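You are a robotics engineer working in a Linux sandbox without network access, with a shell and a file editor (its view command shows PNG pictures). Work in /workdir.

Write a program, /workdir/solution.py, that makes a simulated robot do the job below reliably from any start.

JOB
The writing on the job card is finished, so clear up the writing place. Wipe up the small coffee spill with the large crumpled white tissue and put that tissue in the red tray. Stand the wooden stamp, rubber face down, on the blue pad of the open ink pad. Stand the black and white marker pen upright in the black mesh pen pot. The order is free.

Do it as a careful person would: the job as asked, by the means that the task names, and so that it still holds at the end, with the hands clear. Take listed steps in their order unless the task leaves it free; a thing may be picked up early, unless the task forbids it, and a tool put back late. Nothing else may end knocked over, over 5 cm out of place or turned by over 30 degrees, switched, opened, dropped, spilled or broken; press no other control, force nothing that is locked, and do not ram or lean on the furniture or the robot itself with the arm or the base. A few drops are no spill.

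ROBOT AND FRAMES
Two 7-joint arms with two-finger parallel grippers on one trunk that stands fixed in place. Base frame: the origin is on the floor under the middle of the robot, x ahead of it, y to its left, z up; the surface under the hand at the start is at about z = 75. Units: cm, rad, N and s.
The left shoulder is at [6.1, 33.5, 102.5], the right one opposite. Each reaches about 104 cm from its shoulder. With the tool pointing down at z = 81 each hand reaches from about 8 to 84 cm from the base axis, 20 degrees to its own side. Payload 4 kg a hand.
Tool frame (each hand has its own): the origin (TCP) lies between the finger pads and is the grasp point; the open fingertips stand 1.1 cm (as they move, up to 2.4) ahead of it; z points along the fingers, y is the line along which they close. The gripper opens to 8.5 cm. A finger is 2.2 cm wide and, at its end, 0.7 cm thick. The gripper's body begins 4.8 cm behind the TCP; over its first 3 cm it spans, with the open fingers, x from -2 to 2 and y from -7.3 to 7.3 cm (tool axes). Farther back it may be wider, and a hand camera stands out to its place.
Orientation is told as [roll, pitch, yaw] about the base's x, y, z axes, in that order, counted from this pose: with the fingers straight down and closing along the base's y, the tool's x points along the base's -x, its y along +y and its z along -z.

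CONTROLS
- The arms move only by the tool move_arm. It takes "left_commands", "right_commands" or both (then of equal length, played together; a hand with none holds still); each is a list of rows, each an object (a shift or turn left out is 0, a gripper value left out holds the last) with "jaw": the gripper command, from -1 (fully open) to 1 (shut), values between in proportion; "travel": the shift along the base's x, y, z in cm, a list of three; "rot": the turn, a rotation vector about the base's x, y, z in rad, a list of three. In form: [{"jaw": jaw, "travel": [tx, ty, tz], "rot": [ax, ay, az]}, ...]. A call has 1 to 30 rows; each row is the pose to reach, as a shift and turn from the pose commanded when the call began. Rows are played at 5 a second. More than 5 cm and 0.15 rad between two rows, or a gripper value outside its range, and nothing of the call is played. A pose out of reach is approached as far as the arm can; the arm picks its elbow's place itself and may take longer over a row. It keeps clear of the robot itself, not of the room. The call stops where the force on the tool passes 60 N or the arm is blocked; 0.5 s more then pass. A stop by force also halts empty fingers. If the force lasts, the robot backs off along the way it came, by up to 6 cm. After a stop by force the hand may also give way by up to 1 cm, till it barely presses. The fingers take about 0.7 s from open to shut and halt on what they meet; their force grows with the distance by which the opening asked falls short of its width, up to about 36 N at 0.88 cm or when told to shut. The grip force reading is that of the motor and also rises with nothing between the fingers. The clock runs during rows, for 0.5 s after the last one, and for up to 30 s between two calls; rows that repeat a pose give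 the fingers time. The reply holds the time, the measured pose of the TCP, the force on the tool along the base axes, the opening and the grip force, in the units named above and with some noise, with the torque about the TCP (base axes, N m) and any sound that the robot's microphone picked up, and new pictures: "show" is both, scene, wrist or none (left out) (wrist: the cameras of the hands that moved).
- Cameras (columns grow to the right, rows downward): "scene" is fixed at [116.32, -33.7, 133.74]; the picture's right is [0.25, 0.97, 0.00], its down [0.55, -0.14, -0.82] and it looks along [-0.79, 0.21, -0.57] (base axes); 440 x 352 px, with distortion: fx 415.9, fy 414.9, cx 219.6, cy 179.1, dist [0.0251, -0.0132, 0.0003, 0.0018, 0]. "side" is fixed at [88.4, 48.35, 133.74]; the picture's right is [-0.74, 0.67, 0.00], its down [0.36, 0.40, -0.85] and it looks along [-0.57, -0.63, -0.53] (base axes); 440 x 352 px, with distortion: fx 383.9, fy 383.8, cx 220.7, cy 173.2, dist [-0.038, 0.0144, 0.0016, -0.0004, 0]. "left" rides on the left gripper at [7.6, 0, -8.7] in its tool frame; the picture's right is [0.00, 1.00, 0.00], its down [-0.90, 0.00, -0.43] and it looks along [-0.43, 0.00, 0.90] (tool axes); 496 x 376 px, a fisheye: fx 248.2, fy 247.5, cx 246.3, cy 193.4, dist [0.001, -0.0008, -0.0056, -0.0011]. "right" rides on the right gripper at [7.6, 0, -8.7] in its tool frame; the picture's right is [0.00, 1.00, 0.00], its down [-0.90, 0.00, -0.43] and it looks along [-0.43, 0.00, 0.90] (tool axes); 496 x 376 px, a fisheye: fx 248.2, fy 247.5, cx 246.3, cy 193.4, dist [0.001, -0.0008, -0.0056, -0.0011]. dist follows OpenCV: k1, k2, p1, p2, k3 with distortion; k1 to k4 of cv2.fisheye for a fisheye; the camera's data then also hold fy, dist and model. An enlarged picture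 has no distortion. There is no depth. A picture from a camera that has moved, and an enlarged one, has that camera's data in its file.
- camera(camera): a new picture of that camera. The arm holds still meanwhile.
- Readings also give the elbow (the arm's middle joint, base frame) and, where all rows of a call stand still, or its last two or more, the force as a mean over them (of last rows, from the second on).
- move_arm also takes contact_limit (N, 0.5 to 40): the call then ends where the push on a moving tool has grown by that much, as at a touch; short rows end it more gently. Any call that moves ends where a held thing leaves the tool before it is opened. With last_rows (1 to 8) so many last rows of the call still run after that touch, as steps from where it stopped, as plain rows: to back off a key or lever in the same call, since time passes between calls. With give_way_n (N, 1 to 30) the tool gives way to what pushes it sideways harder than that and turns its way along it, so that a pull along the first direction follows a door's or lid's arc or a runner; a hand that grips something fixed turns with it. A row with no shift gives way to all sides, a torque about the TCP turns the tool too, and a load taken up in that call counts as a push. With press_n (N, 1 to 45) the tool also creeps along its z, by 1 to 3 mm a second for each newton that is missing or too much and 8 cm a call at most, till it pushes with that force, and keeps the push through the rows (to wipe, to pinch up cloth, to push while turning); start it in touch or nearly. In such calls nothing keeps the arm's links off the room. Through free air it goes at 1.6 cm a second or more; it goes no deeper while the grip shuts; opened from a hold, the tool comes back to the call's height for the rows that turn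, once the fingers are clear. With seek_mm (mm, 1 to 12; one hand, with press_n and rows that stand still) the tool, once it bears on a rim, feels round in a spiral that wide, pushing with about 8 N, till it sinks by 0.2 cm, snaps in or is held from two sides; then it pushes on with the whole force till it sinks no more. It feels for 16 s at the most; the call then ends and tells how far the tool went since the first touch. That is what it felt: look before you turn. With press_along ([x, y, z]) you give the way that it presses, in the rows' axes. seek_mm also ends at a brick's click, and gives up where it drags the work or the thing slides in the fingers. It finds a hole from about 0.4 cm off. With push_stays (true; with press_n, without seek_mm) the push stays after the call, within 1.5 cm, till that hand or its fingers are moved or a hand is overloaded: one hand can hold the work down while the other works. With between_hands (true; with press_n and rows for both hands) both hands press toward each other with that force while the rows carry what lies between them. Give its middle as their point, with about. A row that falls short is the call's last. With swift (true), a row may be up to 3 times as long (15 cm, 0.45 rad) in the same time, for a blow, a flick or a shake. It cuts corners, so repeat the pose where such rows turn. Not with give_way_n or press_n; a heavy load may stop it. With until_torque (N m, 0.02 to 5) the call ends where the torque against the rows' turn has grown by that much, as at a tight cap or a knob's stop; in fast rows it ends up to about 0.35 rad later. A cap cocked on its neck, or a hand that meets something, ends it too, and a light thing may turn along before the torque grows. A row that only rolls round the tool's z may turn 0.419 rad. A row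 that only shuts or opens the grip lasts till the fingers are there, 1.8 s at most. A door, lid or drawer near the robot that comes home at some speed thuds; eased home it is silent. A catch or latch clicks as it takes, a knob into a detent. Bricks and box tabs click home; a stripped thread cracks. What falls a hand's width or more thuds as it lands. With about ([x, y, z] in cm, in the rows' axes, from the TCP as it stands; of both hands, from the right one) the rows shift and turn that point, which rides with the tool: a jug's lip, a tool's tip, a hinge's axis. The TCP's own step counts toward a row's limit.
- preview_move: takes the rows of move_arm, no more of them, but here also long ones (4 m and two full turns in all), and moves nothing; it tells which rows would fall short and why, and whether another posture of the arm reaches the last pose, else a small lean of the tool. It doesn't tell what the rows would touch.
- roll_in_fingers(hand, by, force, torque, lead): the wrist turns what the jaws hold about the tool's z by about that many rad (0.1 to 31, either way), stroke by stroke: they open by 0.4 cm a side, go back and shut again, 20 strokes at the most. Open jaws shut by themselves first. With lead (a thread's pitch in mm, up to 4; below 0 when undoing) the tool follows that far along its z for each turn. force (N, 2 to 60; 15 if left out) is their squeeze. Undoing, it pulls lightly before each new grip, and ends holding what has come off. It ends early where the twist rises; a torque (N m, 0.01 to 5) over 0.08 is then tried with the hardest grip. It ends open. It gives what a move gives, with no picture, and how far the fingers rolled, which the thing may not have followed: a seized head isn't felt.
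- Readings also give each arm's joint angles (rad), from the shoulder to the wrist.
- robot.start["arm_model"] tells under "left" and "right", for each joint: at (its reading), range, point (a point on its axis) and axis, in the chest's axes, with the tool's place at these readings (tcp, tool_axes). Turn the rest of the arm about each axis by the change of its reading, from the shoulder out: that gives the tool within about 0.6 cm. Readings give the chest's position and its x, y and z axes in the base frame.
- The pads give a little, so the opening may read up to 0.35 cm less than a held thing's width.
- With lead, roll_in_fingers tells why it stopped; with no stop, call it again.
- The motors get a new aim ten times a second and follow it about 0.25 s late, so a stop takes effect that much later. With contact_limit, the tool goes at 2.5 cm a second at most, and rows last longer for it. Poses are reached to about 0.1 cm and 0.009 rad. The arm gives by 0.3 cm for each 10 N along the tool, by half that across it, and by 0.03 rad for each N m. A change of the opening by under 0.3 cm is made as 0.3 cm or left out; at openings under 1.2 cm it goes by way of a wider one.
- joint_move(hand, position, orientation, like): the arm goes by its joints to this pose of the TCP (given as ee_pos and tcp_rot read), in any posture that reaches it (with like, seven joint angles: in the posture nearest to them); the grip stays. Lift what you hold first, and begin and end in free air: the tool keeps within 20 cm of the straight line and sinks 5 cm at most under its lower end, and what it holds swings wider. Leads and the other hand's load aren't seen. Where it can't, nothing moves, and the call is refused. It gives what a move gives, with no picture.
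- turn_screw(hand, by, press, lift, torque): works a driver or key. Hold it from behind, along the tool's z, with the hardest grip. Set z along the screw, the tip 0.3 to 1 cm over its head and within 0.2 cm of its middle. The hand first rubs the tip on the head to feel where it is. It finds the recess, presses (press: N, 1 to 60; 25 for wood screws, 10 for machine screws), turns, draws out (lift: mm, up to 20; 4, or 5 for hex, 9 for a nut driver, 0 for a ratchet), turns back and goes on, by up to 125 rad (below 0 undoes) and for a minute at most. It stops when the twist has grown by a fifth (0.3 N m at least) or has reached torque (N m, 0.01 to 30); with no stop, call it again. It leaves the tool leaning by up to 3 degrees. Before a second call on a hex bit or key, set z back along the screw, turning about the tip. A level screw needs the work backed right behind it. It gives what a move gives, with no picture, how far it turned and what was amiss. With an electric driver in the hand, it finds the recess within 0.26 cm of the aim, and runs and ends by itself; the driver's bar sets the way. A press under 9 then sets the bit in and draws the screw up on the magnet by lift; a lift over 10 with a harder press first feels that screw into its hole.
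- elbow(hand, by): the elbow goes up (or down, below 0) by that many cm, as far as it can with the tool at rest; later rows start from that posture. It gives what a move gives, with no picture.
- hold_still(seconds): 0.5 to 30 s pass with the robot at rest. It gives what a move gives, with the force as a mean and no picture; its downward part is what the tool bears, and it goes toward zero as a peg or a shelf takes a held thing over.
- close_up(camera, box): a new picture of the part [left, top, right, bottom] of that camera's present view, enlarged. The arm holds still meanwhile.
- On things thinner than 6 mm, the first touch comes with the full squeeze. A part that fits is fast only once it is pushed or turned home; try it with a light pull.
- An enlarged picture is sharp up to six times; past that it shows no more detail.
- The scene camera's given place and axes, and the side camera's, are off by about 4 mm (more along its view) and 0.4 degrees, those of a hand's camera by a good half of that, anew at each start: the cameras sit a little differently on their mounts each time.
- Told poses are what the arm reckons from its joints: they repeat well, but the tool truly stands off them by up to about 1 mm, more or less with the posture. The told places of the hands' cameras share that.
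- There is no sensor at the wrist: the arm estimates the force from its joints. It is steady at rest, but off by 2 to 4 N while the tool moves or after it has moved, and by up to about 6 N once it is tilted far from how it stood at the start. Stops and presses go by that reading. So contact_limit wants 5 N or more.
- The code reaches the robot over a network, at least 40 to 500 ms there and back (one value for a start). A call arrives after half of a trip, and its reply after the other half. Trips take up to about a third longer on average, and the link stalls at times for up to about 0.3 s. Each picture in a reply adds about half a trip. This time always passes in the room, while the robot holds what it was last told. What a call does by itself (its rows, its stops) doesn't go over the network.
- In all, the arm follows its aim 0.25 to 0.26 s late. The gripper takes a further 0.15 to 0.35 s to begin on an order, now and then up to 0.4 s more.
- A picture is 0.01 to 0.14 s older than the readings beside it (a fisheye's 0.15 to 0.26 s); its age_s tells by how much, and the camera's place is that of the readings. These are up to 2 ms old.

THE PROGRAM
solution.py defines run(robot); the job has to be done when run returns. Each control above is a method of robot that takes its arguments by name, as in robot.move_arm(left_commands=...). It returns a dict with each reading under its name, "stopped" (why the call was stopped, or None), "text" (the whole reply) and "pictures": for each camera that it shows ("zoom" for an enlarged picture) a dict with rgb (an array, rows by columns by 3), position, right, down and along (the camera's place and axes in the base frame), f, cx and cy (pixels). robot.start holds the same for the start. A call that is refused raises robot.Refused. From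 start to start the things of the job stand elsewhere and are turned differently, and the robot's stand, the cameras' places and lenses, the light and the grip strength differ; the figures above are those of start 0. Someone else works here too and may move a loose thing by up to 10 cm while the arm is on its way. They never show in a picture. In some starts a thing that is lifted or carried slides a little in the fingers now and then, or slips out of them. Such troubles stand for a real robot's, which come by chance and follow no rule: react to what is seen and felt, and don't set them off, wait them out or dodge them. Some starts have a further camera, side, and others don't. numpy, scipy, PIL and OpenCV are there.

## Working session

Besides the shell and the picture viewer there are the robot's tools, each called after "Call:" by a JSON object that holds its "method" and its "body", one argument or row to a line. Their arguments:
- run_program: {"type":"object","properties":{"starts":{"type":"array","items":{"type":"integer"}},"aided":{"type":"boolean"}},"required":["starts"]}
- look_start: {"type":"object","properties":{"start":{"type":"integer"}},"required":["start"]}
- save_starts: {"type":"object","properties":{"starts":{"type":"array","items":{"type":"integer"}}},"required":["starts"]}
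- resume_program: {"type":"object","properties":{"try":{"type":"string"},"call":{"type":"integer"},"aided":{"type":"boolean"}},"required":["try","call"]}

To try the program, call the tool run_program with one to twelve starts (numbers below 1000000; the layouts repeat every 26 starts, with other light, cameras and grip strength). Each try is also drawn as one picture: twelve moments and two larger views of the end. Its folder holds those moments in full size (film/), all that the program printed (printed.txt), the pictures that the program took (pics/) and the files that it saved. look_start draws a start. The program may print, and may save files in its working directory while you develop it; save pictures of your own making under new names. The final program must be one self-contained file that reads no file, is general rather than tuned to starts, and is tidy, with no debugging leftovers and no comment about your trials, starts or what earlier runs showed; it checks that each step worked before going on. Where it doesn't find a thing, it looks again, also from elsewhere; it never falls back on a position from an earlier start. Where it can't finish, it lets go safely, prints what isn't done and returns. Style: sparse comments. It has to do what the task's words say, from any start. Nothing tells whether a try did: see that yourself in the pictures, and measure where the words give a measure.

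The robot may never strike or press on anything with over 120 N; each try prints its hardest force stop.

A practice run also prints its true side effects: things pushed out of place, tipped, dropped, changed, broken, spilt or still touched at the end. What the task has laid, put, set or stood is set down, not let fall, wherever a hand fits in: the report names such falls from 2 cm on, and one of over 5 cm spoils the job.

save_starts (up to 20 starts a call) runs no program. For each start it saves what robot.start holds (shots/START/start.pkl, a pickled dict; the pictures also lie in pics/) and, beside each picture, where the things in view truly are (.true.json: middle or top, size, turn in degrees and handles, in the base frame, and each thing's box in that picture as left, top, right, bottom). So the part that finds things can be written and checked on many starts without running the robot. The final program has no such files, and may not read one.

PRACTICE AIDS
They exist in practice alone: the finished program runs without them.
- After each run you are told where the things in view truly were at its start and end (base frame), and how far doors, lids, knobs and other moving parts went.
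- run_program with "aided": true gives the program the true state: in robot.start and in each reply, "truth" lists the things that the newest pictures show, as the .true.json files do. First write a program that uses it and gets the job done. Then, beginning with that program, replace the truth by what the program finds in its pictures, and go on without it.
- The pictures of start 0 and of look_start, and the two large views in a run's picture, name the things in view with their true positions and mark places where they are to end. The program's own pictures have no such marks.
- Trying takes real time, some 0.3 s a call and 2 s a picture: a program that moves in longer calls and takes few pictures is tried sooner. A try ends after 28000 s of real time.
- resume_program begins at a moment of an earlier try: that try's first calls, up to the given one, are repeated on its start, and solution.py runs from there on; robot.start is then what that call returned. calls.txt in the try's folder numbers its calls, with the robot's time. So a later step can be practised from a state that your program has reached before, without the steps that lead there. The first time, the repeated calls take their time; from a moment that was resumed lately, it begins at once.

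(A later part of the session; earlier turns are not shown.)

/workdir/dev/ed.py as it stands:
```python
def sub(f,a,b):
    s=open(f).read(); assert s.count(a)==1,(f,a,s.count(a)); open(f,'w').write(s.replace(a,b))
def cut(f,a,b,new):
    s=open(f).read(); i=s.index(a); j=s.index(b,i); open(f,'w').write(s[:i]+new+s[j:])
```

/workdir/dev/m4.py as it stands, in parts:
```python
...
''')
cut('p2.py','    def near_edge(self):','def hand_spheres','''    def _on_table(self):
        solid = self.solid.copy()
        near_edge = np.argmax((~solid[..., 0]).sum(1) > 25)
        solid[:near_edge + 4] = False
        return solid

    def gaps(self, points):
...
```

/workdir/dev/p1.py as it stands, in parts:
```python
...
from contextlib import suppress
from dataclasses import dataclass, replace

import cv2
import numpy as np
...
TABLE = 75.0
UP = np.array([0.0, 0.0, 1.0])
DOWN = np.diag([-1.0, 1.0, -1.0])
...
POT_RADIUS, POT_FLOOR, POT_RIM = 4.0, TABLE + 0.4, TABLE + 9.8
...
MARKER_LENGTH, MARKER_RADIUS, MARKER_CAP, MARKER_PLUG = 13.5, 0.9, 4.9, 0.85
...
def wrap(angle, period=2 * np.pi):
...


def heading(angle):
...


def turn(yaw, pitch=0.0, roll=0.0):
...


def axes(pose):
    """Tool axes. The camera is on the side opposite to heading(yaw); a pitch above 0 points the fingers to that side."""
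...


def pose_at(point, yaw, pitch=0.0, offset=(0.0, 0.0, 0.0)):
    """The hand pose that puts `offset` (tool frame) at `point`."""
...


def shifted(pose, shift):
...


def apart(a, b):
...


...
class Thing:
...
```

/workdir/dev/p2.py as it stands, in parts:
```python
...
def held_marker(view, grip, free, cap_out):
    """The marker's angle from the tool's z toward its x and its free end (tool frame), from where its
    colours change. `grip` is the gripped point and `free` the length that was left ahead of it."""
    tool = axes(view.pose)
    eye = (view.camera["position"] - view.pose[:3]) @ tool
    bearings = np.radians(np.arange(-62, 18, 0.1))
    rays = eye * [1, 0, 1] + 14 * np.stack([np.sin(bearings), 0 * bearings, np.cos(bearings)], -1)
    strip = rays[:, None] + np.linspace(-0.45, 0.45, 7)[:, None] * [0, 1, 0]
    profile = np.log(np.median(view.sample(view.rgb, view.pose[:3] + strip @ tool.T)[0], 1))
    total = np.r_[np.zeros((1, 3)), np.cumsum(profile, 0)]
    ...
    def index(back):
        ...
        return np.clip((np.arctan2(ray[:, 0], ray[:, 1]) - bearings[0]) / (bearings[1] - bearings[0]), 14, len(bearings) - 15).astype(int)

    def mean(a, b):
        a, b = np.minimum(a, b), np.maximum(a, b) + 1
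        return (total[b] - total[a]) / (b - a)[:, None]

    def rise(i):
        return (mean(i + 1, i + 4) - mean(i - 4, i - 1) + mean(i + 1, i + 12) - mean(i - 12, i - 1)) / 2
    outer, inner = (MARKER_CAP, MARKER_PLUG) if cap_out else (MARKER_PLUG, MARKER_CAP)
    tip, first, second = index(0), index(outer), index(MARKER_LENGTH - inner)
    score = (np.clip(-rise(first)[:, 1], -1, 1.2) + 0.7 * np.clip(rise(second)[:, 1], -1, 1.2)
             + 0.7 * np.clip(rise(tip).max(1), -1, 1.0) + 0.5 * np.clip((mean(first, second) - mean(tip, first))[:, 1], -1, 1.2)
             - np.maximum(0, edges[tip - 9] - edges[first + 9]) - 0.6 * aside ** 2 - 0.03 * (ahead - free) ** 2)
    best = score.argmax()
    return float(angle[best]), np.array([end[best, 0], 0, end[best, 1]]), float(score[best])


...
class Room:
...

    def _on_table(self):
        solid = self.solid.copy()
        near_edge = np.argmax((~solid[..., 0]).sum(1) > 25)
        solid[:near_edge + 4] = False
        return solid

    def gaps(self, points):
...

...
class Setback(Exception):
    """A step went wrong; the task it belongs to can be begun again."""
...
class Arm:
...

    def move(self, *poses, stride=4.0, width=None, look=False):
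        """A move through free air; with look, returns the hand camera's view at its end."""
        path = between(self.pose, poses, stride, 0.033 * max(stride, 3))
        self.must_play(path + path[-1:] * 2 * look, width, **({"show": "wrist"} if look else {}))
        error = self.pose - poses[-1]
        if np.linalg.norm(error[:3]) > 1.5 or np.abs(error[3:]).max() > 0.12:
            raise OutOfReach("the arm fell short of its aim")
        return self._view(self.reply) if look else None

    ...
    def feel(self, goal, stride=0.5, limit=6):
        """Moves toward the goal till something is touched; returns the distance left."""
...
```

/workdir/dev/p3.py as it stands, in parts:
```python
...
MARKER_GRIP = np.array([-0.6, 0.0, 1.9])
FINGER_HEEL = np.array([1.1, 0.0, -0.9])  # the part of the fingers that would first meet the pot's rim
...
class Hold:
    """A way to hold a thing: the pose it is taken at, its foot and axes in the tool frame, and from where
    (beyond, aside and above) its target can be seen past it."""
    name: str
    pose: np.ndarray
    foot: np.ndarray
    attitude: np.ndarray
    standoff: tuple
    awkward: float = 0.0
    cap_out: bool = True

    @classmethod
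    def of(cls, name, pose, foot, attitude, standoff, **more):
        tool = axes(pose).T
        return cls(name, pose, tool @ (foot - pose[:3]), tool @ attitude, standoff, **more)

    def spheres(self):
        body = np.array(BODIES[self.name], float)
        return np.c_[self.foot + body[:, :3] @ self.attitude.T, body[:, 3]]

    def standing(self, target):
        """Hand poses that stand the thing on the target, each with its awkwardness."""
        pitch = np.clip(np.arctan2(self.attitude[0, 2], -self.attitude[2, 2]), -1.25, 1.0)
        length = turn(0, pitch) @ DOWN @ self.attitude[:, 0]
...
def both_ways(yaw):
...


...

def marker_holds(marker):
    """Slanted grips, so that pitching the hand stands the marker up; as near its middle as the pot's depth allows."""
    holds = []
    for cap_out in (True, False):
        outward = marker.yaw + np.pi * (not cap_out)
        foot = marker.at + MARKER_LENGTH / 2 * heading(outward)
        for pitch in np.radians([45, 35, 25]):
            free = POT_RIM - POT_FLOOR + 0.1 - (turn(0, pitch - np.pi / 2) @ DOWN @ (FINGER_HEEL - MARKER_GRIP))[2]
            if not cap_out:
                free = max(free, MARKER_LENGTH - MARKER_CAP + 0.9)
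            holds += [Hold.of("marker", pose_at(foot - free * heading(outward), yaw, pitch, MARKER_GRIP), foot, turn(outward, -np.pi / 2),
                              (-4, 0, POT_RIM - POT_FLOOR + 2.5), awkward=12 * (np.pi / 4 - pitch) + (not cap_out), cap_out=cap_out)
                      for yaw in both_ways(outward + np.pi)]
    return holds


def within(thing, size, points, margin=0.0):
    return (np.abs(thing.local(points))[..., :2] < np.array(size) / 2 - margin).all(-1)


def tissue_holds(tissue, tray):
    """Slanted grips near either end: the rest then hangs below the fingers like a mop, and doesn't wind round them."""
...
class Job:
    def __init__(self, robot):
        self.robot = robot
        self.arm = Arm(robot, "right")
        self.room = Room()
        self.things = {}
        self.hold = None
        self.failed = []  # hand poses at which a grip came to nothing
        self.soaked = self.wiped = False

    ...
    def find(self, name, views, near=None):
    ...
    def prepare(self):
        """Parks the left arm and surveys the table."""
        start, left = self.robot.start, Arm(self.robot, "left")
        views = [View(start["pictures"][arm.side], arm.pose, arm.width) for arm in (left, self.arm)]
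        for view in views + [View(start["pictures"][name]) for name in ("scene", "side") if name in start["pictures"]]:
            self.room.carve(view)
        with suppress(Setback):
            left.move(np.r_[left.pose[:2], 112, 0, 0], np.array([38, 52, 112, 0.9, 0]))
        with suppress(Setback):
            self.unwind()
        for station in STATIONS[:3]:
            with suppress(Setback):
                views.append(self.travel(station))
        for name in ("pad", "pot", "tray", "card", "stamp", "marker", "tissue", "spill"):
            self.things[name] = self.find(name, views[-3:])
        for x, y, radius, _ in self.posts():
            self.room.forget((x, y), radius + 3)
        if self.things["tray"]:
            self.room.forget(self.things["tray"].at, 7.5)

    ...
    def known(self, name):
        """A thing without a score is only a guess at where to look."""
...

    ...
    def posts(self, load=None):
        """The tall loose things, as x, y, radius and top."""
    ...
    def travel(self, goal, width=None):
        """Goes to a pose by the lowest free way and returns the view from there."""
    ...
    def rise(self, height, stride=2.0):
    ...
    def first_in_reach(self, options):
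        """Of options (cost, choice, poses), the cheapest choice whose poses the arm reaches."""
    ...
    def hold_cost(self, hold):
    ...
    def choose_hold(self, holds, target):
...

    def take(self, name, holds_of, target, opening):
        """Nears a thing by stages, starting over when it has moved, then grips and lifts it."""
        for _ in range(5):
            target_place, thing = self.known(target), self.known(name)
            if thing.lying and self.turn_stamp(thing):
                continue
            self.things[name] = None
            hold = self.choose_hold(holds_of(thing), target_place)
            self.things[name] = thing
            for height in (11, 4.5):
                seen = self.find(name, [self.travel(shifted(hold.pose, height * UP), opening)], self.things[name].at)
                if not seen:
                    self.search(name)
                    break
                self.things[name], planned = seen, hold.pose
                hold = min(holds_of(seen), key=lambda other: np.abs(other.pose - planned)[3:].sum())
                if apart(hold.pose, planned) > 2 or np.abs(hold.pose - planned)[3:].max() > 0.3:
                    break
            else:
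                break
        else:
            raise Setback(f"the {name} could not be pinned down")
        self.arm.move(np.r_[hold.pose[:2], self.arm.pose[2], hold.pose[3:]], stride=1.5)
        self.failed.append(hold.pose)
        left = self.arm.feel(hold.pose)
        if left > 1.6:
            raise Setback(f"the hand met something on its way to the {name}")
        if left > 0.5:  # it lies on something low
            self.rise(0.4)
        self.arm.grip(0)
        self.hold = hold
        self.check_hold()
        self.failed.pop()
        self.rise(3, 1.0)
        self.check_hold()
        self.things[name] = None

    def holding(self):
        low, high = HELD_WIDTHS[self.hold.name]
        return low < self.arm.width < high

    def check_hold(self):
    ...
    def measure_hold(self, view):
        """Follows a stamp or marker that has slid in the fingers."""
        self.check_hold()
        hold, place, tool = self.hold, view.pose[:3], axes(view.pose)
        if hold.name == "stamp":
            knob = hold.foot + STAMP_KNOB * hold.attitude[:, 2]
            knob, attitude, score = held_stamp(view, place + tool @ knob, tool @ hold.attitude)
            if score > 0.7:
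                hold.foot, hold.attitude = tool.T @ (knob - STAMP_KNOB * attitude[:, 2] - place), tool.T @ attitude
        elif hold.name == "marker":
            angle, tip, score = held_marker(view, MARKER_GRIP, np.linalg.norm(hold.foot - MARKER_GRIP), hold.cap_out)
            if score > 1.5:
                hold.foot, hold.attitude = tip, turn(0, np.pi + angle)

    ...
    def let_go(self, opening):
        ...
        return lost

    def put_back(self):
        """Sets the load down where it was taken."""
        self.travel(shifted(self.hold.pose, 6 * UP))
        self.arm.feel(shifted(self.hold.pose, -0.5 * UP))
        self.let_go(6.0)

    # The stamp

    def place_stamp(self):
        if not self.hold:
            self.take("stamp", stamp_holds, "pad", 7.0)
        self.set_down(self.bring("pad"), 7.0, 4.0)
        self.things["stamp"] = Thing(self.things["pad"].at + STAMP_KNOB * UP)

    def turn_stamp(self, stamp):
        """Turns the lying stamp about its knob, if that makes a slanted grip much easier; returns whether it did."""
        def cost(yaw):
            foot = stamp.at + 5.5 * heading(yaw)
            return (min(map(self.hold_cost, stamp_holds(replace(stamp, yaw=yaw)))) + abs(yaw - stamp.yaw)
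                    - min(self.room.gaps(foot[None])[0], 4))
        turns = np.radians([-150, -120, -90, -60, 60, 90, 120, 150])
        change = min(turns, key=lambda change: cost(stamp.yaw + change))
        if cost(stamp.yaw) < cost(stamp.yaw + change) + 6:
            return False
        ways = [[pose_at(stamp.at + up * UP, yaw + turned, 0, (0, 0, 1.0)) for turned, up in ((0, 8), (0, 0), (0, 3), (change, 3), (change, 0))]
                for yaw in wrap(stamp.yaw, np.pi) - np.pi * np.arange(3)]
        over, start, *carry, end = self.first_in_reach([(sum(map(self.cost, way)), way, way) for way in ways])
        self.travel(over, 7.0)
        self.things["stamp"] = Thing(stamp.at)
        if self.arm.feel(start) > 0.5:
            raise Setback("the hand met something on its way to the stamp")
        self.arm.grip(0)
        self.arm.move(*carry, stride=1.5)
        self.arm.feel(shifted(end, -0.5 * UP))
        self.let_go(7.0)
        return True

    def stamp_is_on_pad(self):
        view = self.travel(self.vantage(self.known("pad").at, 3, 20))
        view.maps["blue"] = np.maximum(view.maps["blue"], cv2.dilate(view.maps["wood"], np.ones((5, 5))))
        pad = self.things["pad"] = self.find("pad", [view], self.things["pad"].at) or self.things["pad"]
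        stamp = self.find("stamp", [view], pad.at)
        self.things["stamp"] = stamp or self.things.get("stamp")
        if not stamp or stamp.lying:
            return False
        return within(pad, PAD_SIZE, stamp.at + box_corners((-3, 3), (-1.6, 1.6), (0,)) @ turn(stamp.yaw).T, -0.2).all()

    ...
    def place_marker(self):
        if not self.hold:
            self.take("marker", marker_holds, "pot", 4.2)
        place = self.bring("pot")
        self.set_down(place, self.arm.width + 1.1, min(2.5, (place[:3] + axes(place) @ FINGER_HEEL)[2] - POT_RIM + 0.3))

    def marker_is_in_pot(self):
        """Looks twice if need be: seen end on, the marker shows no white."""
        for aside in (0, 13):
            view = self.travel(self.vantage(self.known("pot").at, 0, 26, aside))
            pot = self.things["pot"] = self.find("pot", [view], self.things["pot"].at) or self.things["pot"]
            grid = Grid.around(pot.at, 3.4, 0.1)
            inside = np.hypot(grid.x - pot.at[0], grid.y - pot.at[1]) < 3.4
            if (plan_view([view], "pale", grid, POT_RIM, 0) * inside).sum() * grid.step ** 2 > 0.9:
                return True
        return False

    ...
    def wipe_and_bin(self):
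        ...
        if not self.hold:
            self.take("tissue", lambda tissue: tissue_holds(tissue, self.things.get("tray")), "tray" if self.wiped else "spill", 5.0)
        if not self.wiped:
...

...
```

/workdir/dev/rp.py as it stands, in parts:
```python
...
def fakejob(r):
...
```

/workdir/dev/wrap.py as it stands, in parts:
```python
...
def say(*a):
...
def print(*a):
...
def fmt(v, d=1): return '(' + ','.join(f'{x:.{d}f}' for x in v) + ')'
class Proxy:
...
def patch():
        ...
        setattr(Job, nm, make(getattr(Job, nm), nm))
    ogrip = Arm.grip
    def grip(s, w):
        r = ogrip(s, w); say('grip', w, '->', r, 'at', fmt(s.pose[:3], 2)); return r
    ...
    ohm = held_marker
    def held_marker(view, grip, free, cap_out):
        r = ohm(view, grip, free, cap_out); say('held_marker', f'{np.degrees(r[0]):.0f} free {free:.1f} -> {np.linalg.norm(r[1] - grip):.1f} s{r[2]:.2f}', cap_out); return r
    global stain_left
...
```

```bash
cd /workdir/dev && cp p1.py p1_v39.py && cp p2.py p2_v39.py && cp p3.py p3_v39.py && cat > e5.py <<'E'
from ed import *
# held_marker: always cap outward
sub('p2.py','def held_marker(view, grip, free, cap_out):','def held_marker(view, grip, free):')
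sub('p2.py','''    outer, inner = (MARKER_CAP, MARKER_PLUG) if cap_out else (MARKER_PLUG, MARKER_CAP)
    tip, first, second = index(0), index(outer), index(MARKER_LENGTH - inner)
''','''    tip, first, second = index(0), index(MARKER_CAP), index(MARKER_LENGTH - MARKER_PLUG)
''')
sub('p2.py',"""toward its x and its free end (tool frame)""","""toward its x and its cap's end (tool frame)""")
sub('p2.py','''    def _on_table(self):
        solid = self.solid.copy()
        near_edge = np.argmax((~solid[..., 0]).sum(1) > 25)
        solid[:near_edge + 4] = False
        return solid
''','''    def near_edge(self):
        return self.grid.x[np.argmax((~self.solid[..., 0]).sum(1) > 25), 0]

    def _on_table(self):
        return self.solid & (self.cells[..., 0] > self.near_edge() + 3.5)
''')
sub('p2.py','''    def move(self, *poses, stride=4.0, width=None, look=False):''','''    def move(self, *poses, stride=4.0, width=None, look=False, **options):''')
sub('p2.py','''width, **({"show": "wrist"} if look else {}))''','''width, **options, **({"show": "wrist"} if look else {}))''')

sub('p3.py','''    (beyond, aside and above) its target can be seen past it."""''','''    (beyond, aside and above) its target can be seen past it. A hold without that only serves to shift the thing."""''')
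sub('p3.py','''    standoff: tuple
    awkward: float = 0.0
    cap_out: bool = True

    @classmethod
    def of(cls, name, pose, foot, attitude, standoff, **more):
        tool = axes(pose).T
        return cls(name, pose, tool @ (foot - pose[:3]), tool @ attitude, standoff, **more)
''','''    standoff: tuple
    awkward: float

    @classmethod
    def of(cls, name, pose, foot, attitude, standoff, awkward):
        tool = axes(pose).T
        return cls(name, pose, tool @ (foot - pose[:3]), tool @ attitude, standoff, awkward)
''')
cut('p3.py','def marker_holds(marker):','def within(','''def marker_holds(marker):
    """Slanted grips, so that pitching the hand stands the marker up; as near its middle as the pot's depth allows."""
    foot, holds = marker.at + MARKER_LENGTH / 2 * heading(marker.yaw), []
    for pitch in np.radians([45, 35, 25]):
        free = POT_RIM - POT_FLOOR + 0.1 - (turn(0, pitch - np.pi / 2) @ DOWN @ (FINGER_HEEL - MARKER_GRIP))[2]
        holds += [Hold.of("marker", pose_at(foot - free * heading(marker.yaw), yaw, pitch, MARKER_GRIP), foot, turn(marker.yaw, -np.pi / 2),
                          (-4, 0, POT_RIM - POT_FLOOR + 2.5), awkward=12 * (np.pi / 4 - pitch)) for yaw in both_ways(marker.yaw + np.pi)]
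    return holds


def holds_from_above(holds_of, thing):
    """Grips on a lying stamp or marker that need little room."""
    slanted = holds_of(thing)[0]
    tool = axes(slanted.pose)
    depth, shifts = (1.0, [0]) if slanted.name == "stamp" else (1.75, [0, -3, 3])
    return [Hold.of(slanted.name, pose_at(thing.at + shift * heading(thing.yaw), yaw, pitch, (0, 0, depth)),
                    slanted.pose[:3] + tool @ slanted.foot, tool @ slanted.attitude, (), awkward=abs(shift) + 10 * abs(pitch))
            for shift in shifts for yaw in wrap(thing.yaw, np.pi) - np.pi * np.arange(3) for pitch in (0, -0.35, 0.35)]


''')
sub('p3.py','''        self.things = {}
''','''        self.things, self.at_first = {}, {}
''')
sub('p3.py','''        for x, y, radius, _ in self.posts():
''','''        self.at_first = dict(self.things)
        for x, y, radius, _ in self.posts():
''')
cut('p3.py','    def take(self, name, holds_of, target, opening):','    def holding(self):','''    def take(self, name, holds_of, target, opening):
        """Gets a thing into the fingers, in a hold that suits its target."""
        for _ in range(7):
            if self.hold and not self.hold.standoff:
                self.put_back()
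            if self.hold:
                return
            place, thing = self.known(target), self.known(name)
            self.things[name] = None
            better = self.roomier(name, thing, holds_of)
            if better:
                self.shift(thing, better, partial(holds_from_above, holds_of), opening)
            else:
                self.grasp(thing, self.choose_hold(holds_of(thing), place), holds_of, opening)
        raise Setback(f"the {name} could not be pinned down")

    def roomier(self, name, thing, holds_of):
        """A much better way for a fallen thing to lie, if there is one: the marker as it lay at first, the stamp turned."""
        def cost(other):
            end = other.at + 5.5 * heading(other.yaw)
            return min(map(self.hold_cost, holds_of(other))) - 2 * min(self.room.gaps(end[None])[0], end[0] - self.room.near_edge() - 4, 2)
        if thing.lying:
            others = [replace(thing, yaw=thing.yaw + change) for change in np.radians(np.arange(60, 301, 30))]
        elif name == "marker" and self.at_first[name] and apart(thing.at, self.at_first[name].at) > 2:
            others = [self.at_first[name]]
        else:
            return None
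        best = min(others, key=cost)
        return best if cost(best) + 6 < cost(thing) else None

    def shift(self, thing, goal, holds_of, opening):
        """Takes a thing so that putting it back lays it as the goal lies."""
        def laying(hold):
            return min(ends, key=lambda end: 30 * np.linalg.norm(end.foot - hold.foot) + self.cost(end.pose)).pose
        ends = holds_of(goal)
        ways = [(hold, laying(hold)) for hold in holds_of(thing)]
        hold = self.first_in_reach([(self.hold_cost(hold) + self.cost(end) + abs(end[3] - hold.pose[3]), hold,
                                     [shifted(pose, up * UP) for pose in (hold.pose, end) for up in (11, 0, 11)]) for hold, end in ways])
        self.grasp(thing, hold, holds_of, opening)
        if self.hold:
            self.hold.pose = laying(self.hold)

    def grasp(self, thing, hold, holds_of, opening):
        """Nears a thing by stages, then grips and lifts it, unless it turns out to have moved."""
        name = hold.name
        self.things[name] = thing
        self.failed.append(hold.pose)
        view = self.travel(shifted(hold.pose, 11 * UP), opening)
        for near in (False, True):
            if near:
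                view = self.arm.move(shifted(hold.pose, 4.5 * UP), stride=0.6, look=True, contact_limit=12)
            seen, planned = self.find(name, [view], self.things[name].at), hold.pose
            if seen:
                hold = min(holds_of(seen), key=lambda other: np.abs(other.pose - planned) @ (0.02, 0.02, 0, 1, 1))
            self.things[name] = seen or Thing(thing.at)
            if not seen or apart(hold.pose, planned) > 2 or np.abs(hold.pose - planned)[3:].max() > 0.3:
                self.failed.pop()
                return
        self.arm.move(np.r_[hold.pose[:2], self.arm.pose[2], hold.pose[3:]], stride=1.5)
        left = self.arm.feel(hold.pose)
        if left > 1.6:
            raise Setback(f"the hand met something on its way to the {name}")
        if left > 0.5:  # it lies on something low
            self.rise(0.4)
        self.arm.grip(0)
        self.hold = hold
        self.check_hold()
        self.failed.pop()
        self.rise(3, 1.0)
        self.check_hold()
        self.things[name] = None

''')
sub('p3.py',', np.linalg.norm(hold.foot - MARKER_GRIP), hold.cap_out)',', np.linalg.norm(hold.foot - MARKER_GRIP))')
cut('p3.py','    def put_back(self):','    # The stamp','''    def put_back(self):
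        hold = self.hold
        self.travel(shifted(hold.pose, 5 * UP))
        self.check_hold()
        self.arm.feel(shifted(hold.pose, -0.2 * UP))
        self.things[hold.name] = Thing(np.r_[hold.pose[:2], TABLE])
        self.let_go(self.arm.width + 2.5)

''')
sub('p3.py','''        if not self.hold:
            self.take("stamp", stamp_holds, "pad", 7.0)
''','''        self.take("stamp", stamp_holds, "pad", 7.0)
''')
sub('p3.py','''        if not self.hold:
            self.take("marker", marker_holds, "pot", 4.2)
''','''        self.take("marker", marker_holds, "pot", 4.2)
''')
sub('p3.py','''        if not self.hold:
            self.take("tissue", lambda''','''        self.take("tissue", lambda''')
cut('p3.py','    def turn_stamp(self, stamp):','    def stamp_is_on_pad(self):','')
sub('p3.py','''        """Looks twice if need be: seen end on, the marker shows no white."""
''','''        """Looks for its white barrel inside the pot's rim, if need be from two sides."""
''')
sub('p1.py','from dataclasses import dataclass, replace\n','from dataclasses import dataclass, replace\nfrom functools import partial\n')
sub('wrap.py','def held_marker(view, grip, free, cap_out):','def held_marker(view, grip, free):')
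sub('wrap.py','r = ohm(view, grip, free, cap_out)','r = ohm(view, grip, free)')
sub('wrap.py',"s{r[2]:.2f}', cap_out)","s{r[2]:.2f}')")
sub('wrap.py',"    ogrip = Arm.grip\n","    oroom = Job.roomier\n    def roomier(s, name, thing, holds_of):\n        r = oroom(s, name, thing, holds_of)\n        if r: say('ROOMIER', name, fmt(r.at), round(np.degrees(r.yaw)))\n        return r\n    Job.roomier = roomier\n    ogrip = Arm.grip\n")
E
python3 e5.py && ./build.sh dev tissue drop:ma && cat > z6.py <<'E'
from rp import *
import time
for r,home,m,pot,st,tray in (('39_96',(45,6),(36.2,-32.8,54),(39.9,-42.1),(38.1,-23),0),('39_81',(50,11),(46.5,-33,95),(43.2,-44.5),(36.1,-25),0),('39_83',(40,16),(51.6,-27,58),(54,-39.5),(37.6,-12.7),0),('38_89',(45,11),(41.1,-27.4,89),(38,-39.1),(48.4,-17.7),0),('36_79',(45,11),(42.6,-11.1,78),(38.8,-37.9),(44,-22),0),('37_93',(45,11),(53.5,-29.4,104),(56.7,-50.2),(33.2,-8.4),0)):
    j=fakejob(r); j.things={'pot':Thing(np.r_[pot,75.4]),'stamp':Thing(np.r_[st,82.8])}
    j.at_first={'marker':Thing(np.r_[home,75.9],np.pi/2)}
    t=Thing(np.r_[m[:2],75.9],np.radians(m[2])); t0=time.time()
    b=j.roomier('marker',t,marker_holds)
    hs=sorted(holds_from_above(marker_holds,t),key=j.hold_cost)[:2]
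    print(r,'edge',j.room.near_edge(),'slant',round(min(map(j.hold_cost,marker_holds(t))),1),'home',round(min(map(j.hold_cost,marker_holds(j.at_first['marker']))),1),bool(b),[(round(j.hold_cost(h),1),h.pose.round(1).tolist()) for h in hs],round(time.time()-t0,2))
E
python3 z6.py
```

```text
1301 full.py
39_96 edge 28.0 slant 65.8 home 6.0 True [(6.0, [38.0, -30.4, 77.6, -2.2, 0.0]), (12.9, [36.2, -32.8, 77.6, -2.2, 0.0])] 0.13
39_81 edge 32.0 slant 106.1 home 1.6 True [(1.8, [46.5, -33.0, 77.6, -1.5, 0.0]), (3.0, [46.2, -30.0, 77.6, -1.5, 0.0])] 0.1
39_83 edge 23.0 slant 29.2 home 0.6 True [(0.0, [51.6, -27.0, 77.6, -2.1, 0.0]), (3.0, [53.2, -24.5, 77.6, -2.1, 0.0])] 0.05
38_89 edge 28.0 slant 112.2 home 0.1 True [(2.2, [41.1, -27.4, 77.6, -1.6, 0.0]), (3.0, [41.2, -24.4, 77.6, -1.6, 0.0])] 0.1
36_79 edge 28.0 slant 40.1 home 2.2 True [(0.0, [42.6, -11.1, 77.6, -1.8, 0.0]), (3.0, [43.2, -8.2, 77.6, -1.8, 0.0])] 0.1
37_93 edge 28.0 slant 6.3 home 5.0 False [(0.0, [53.5, -29.4, 77.6, -1.3, 0.0]), (0.0, [53.5, -29.4, 77.6, -4.5, 0.0])] 0.11
```

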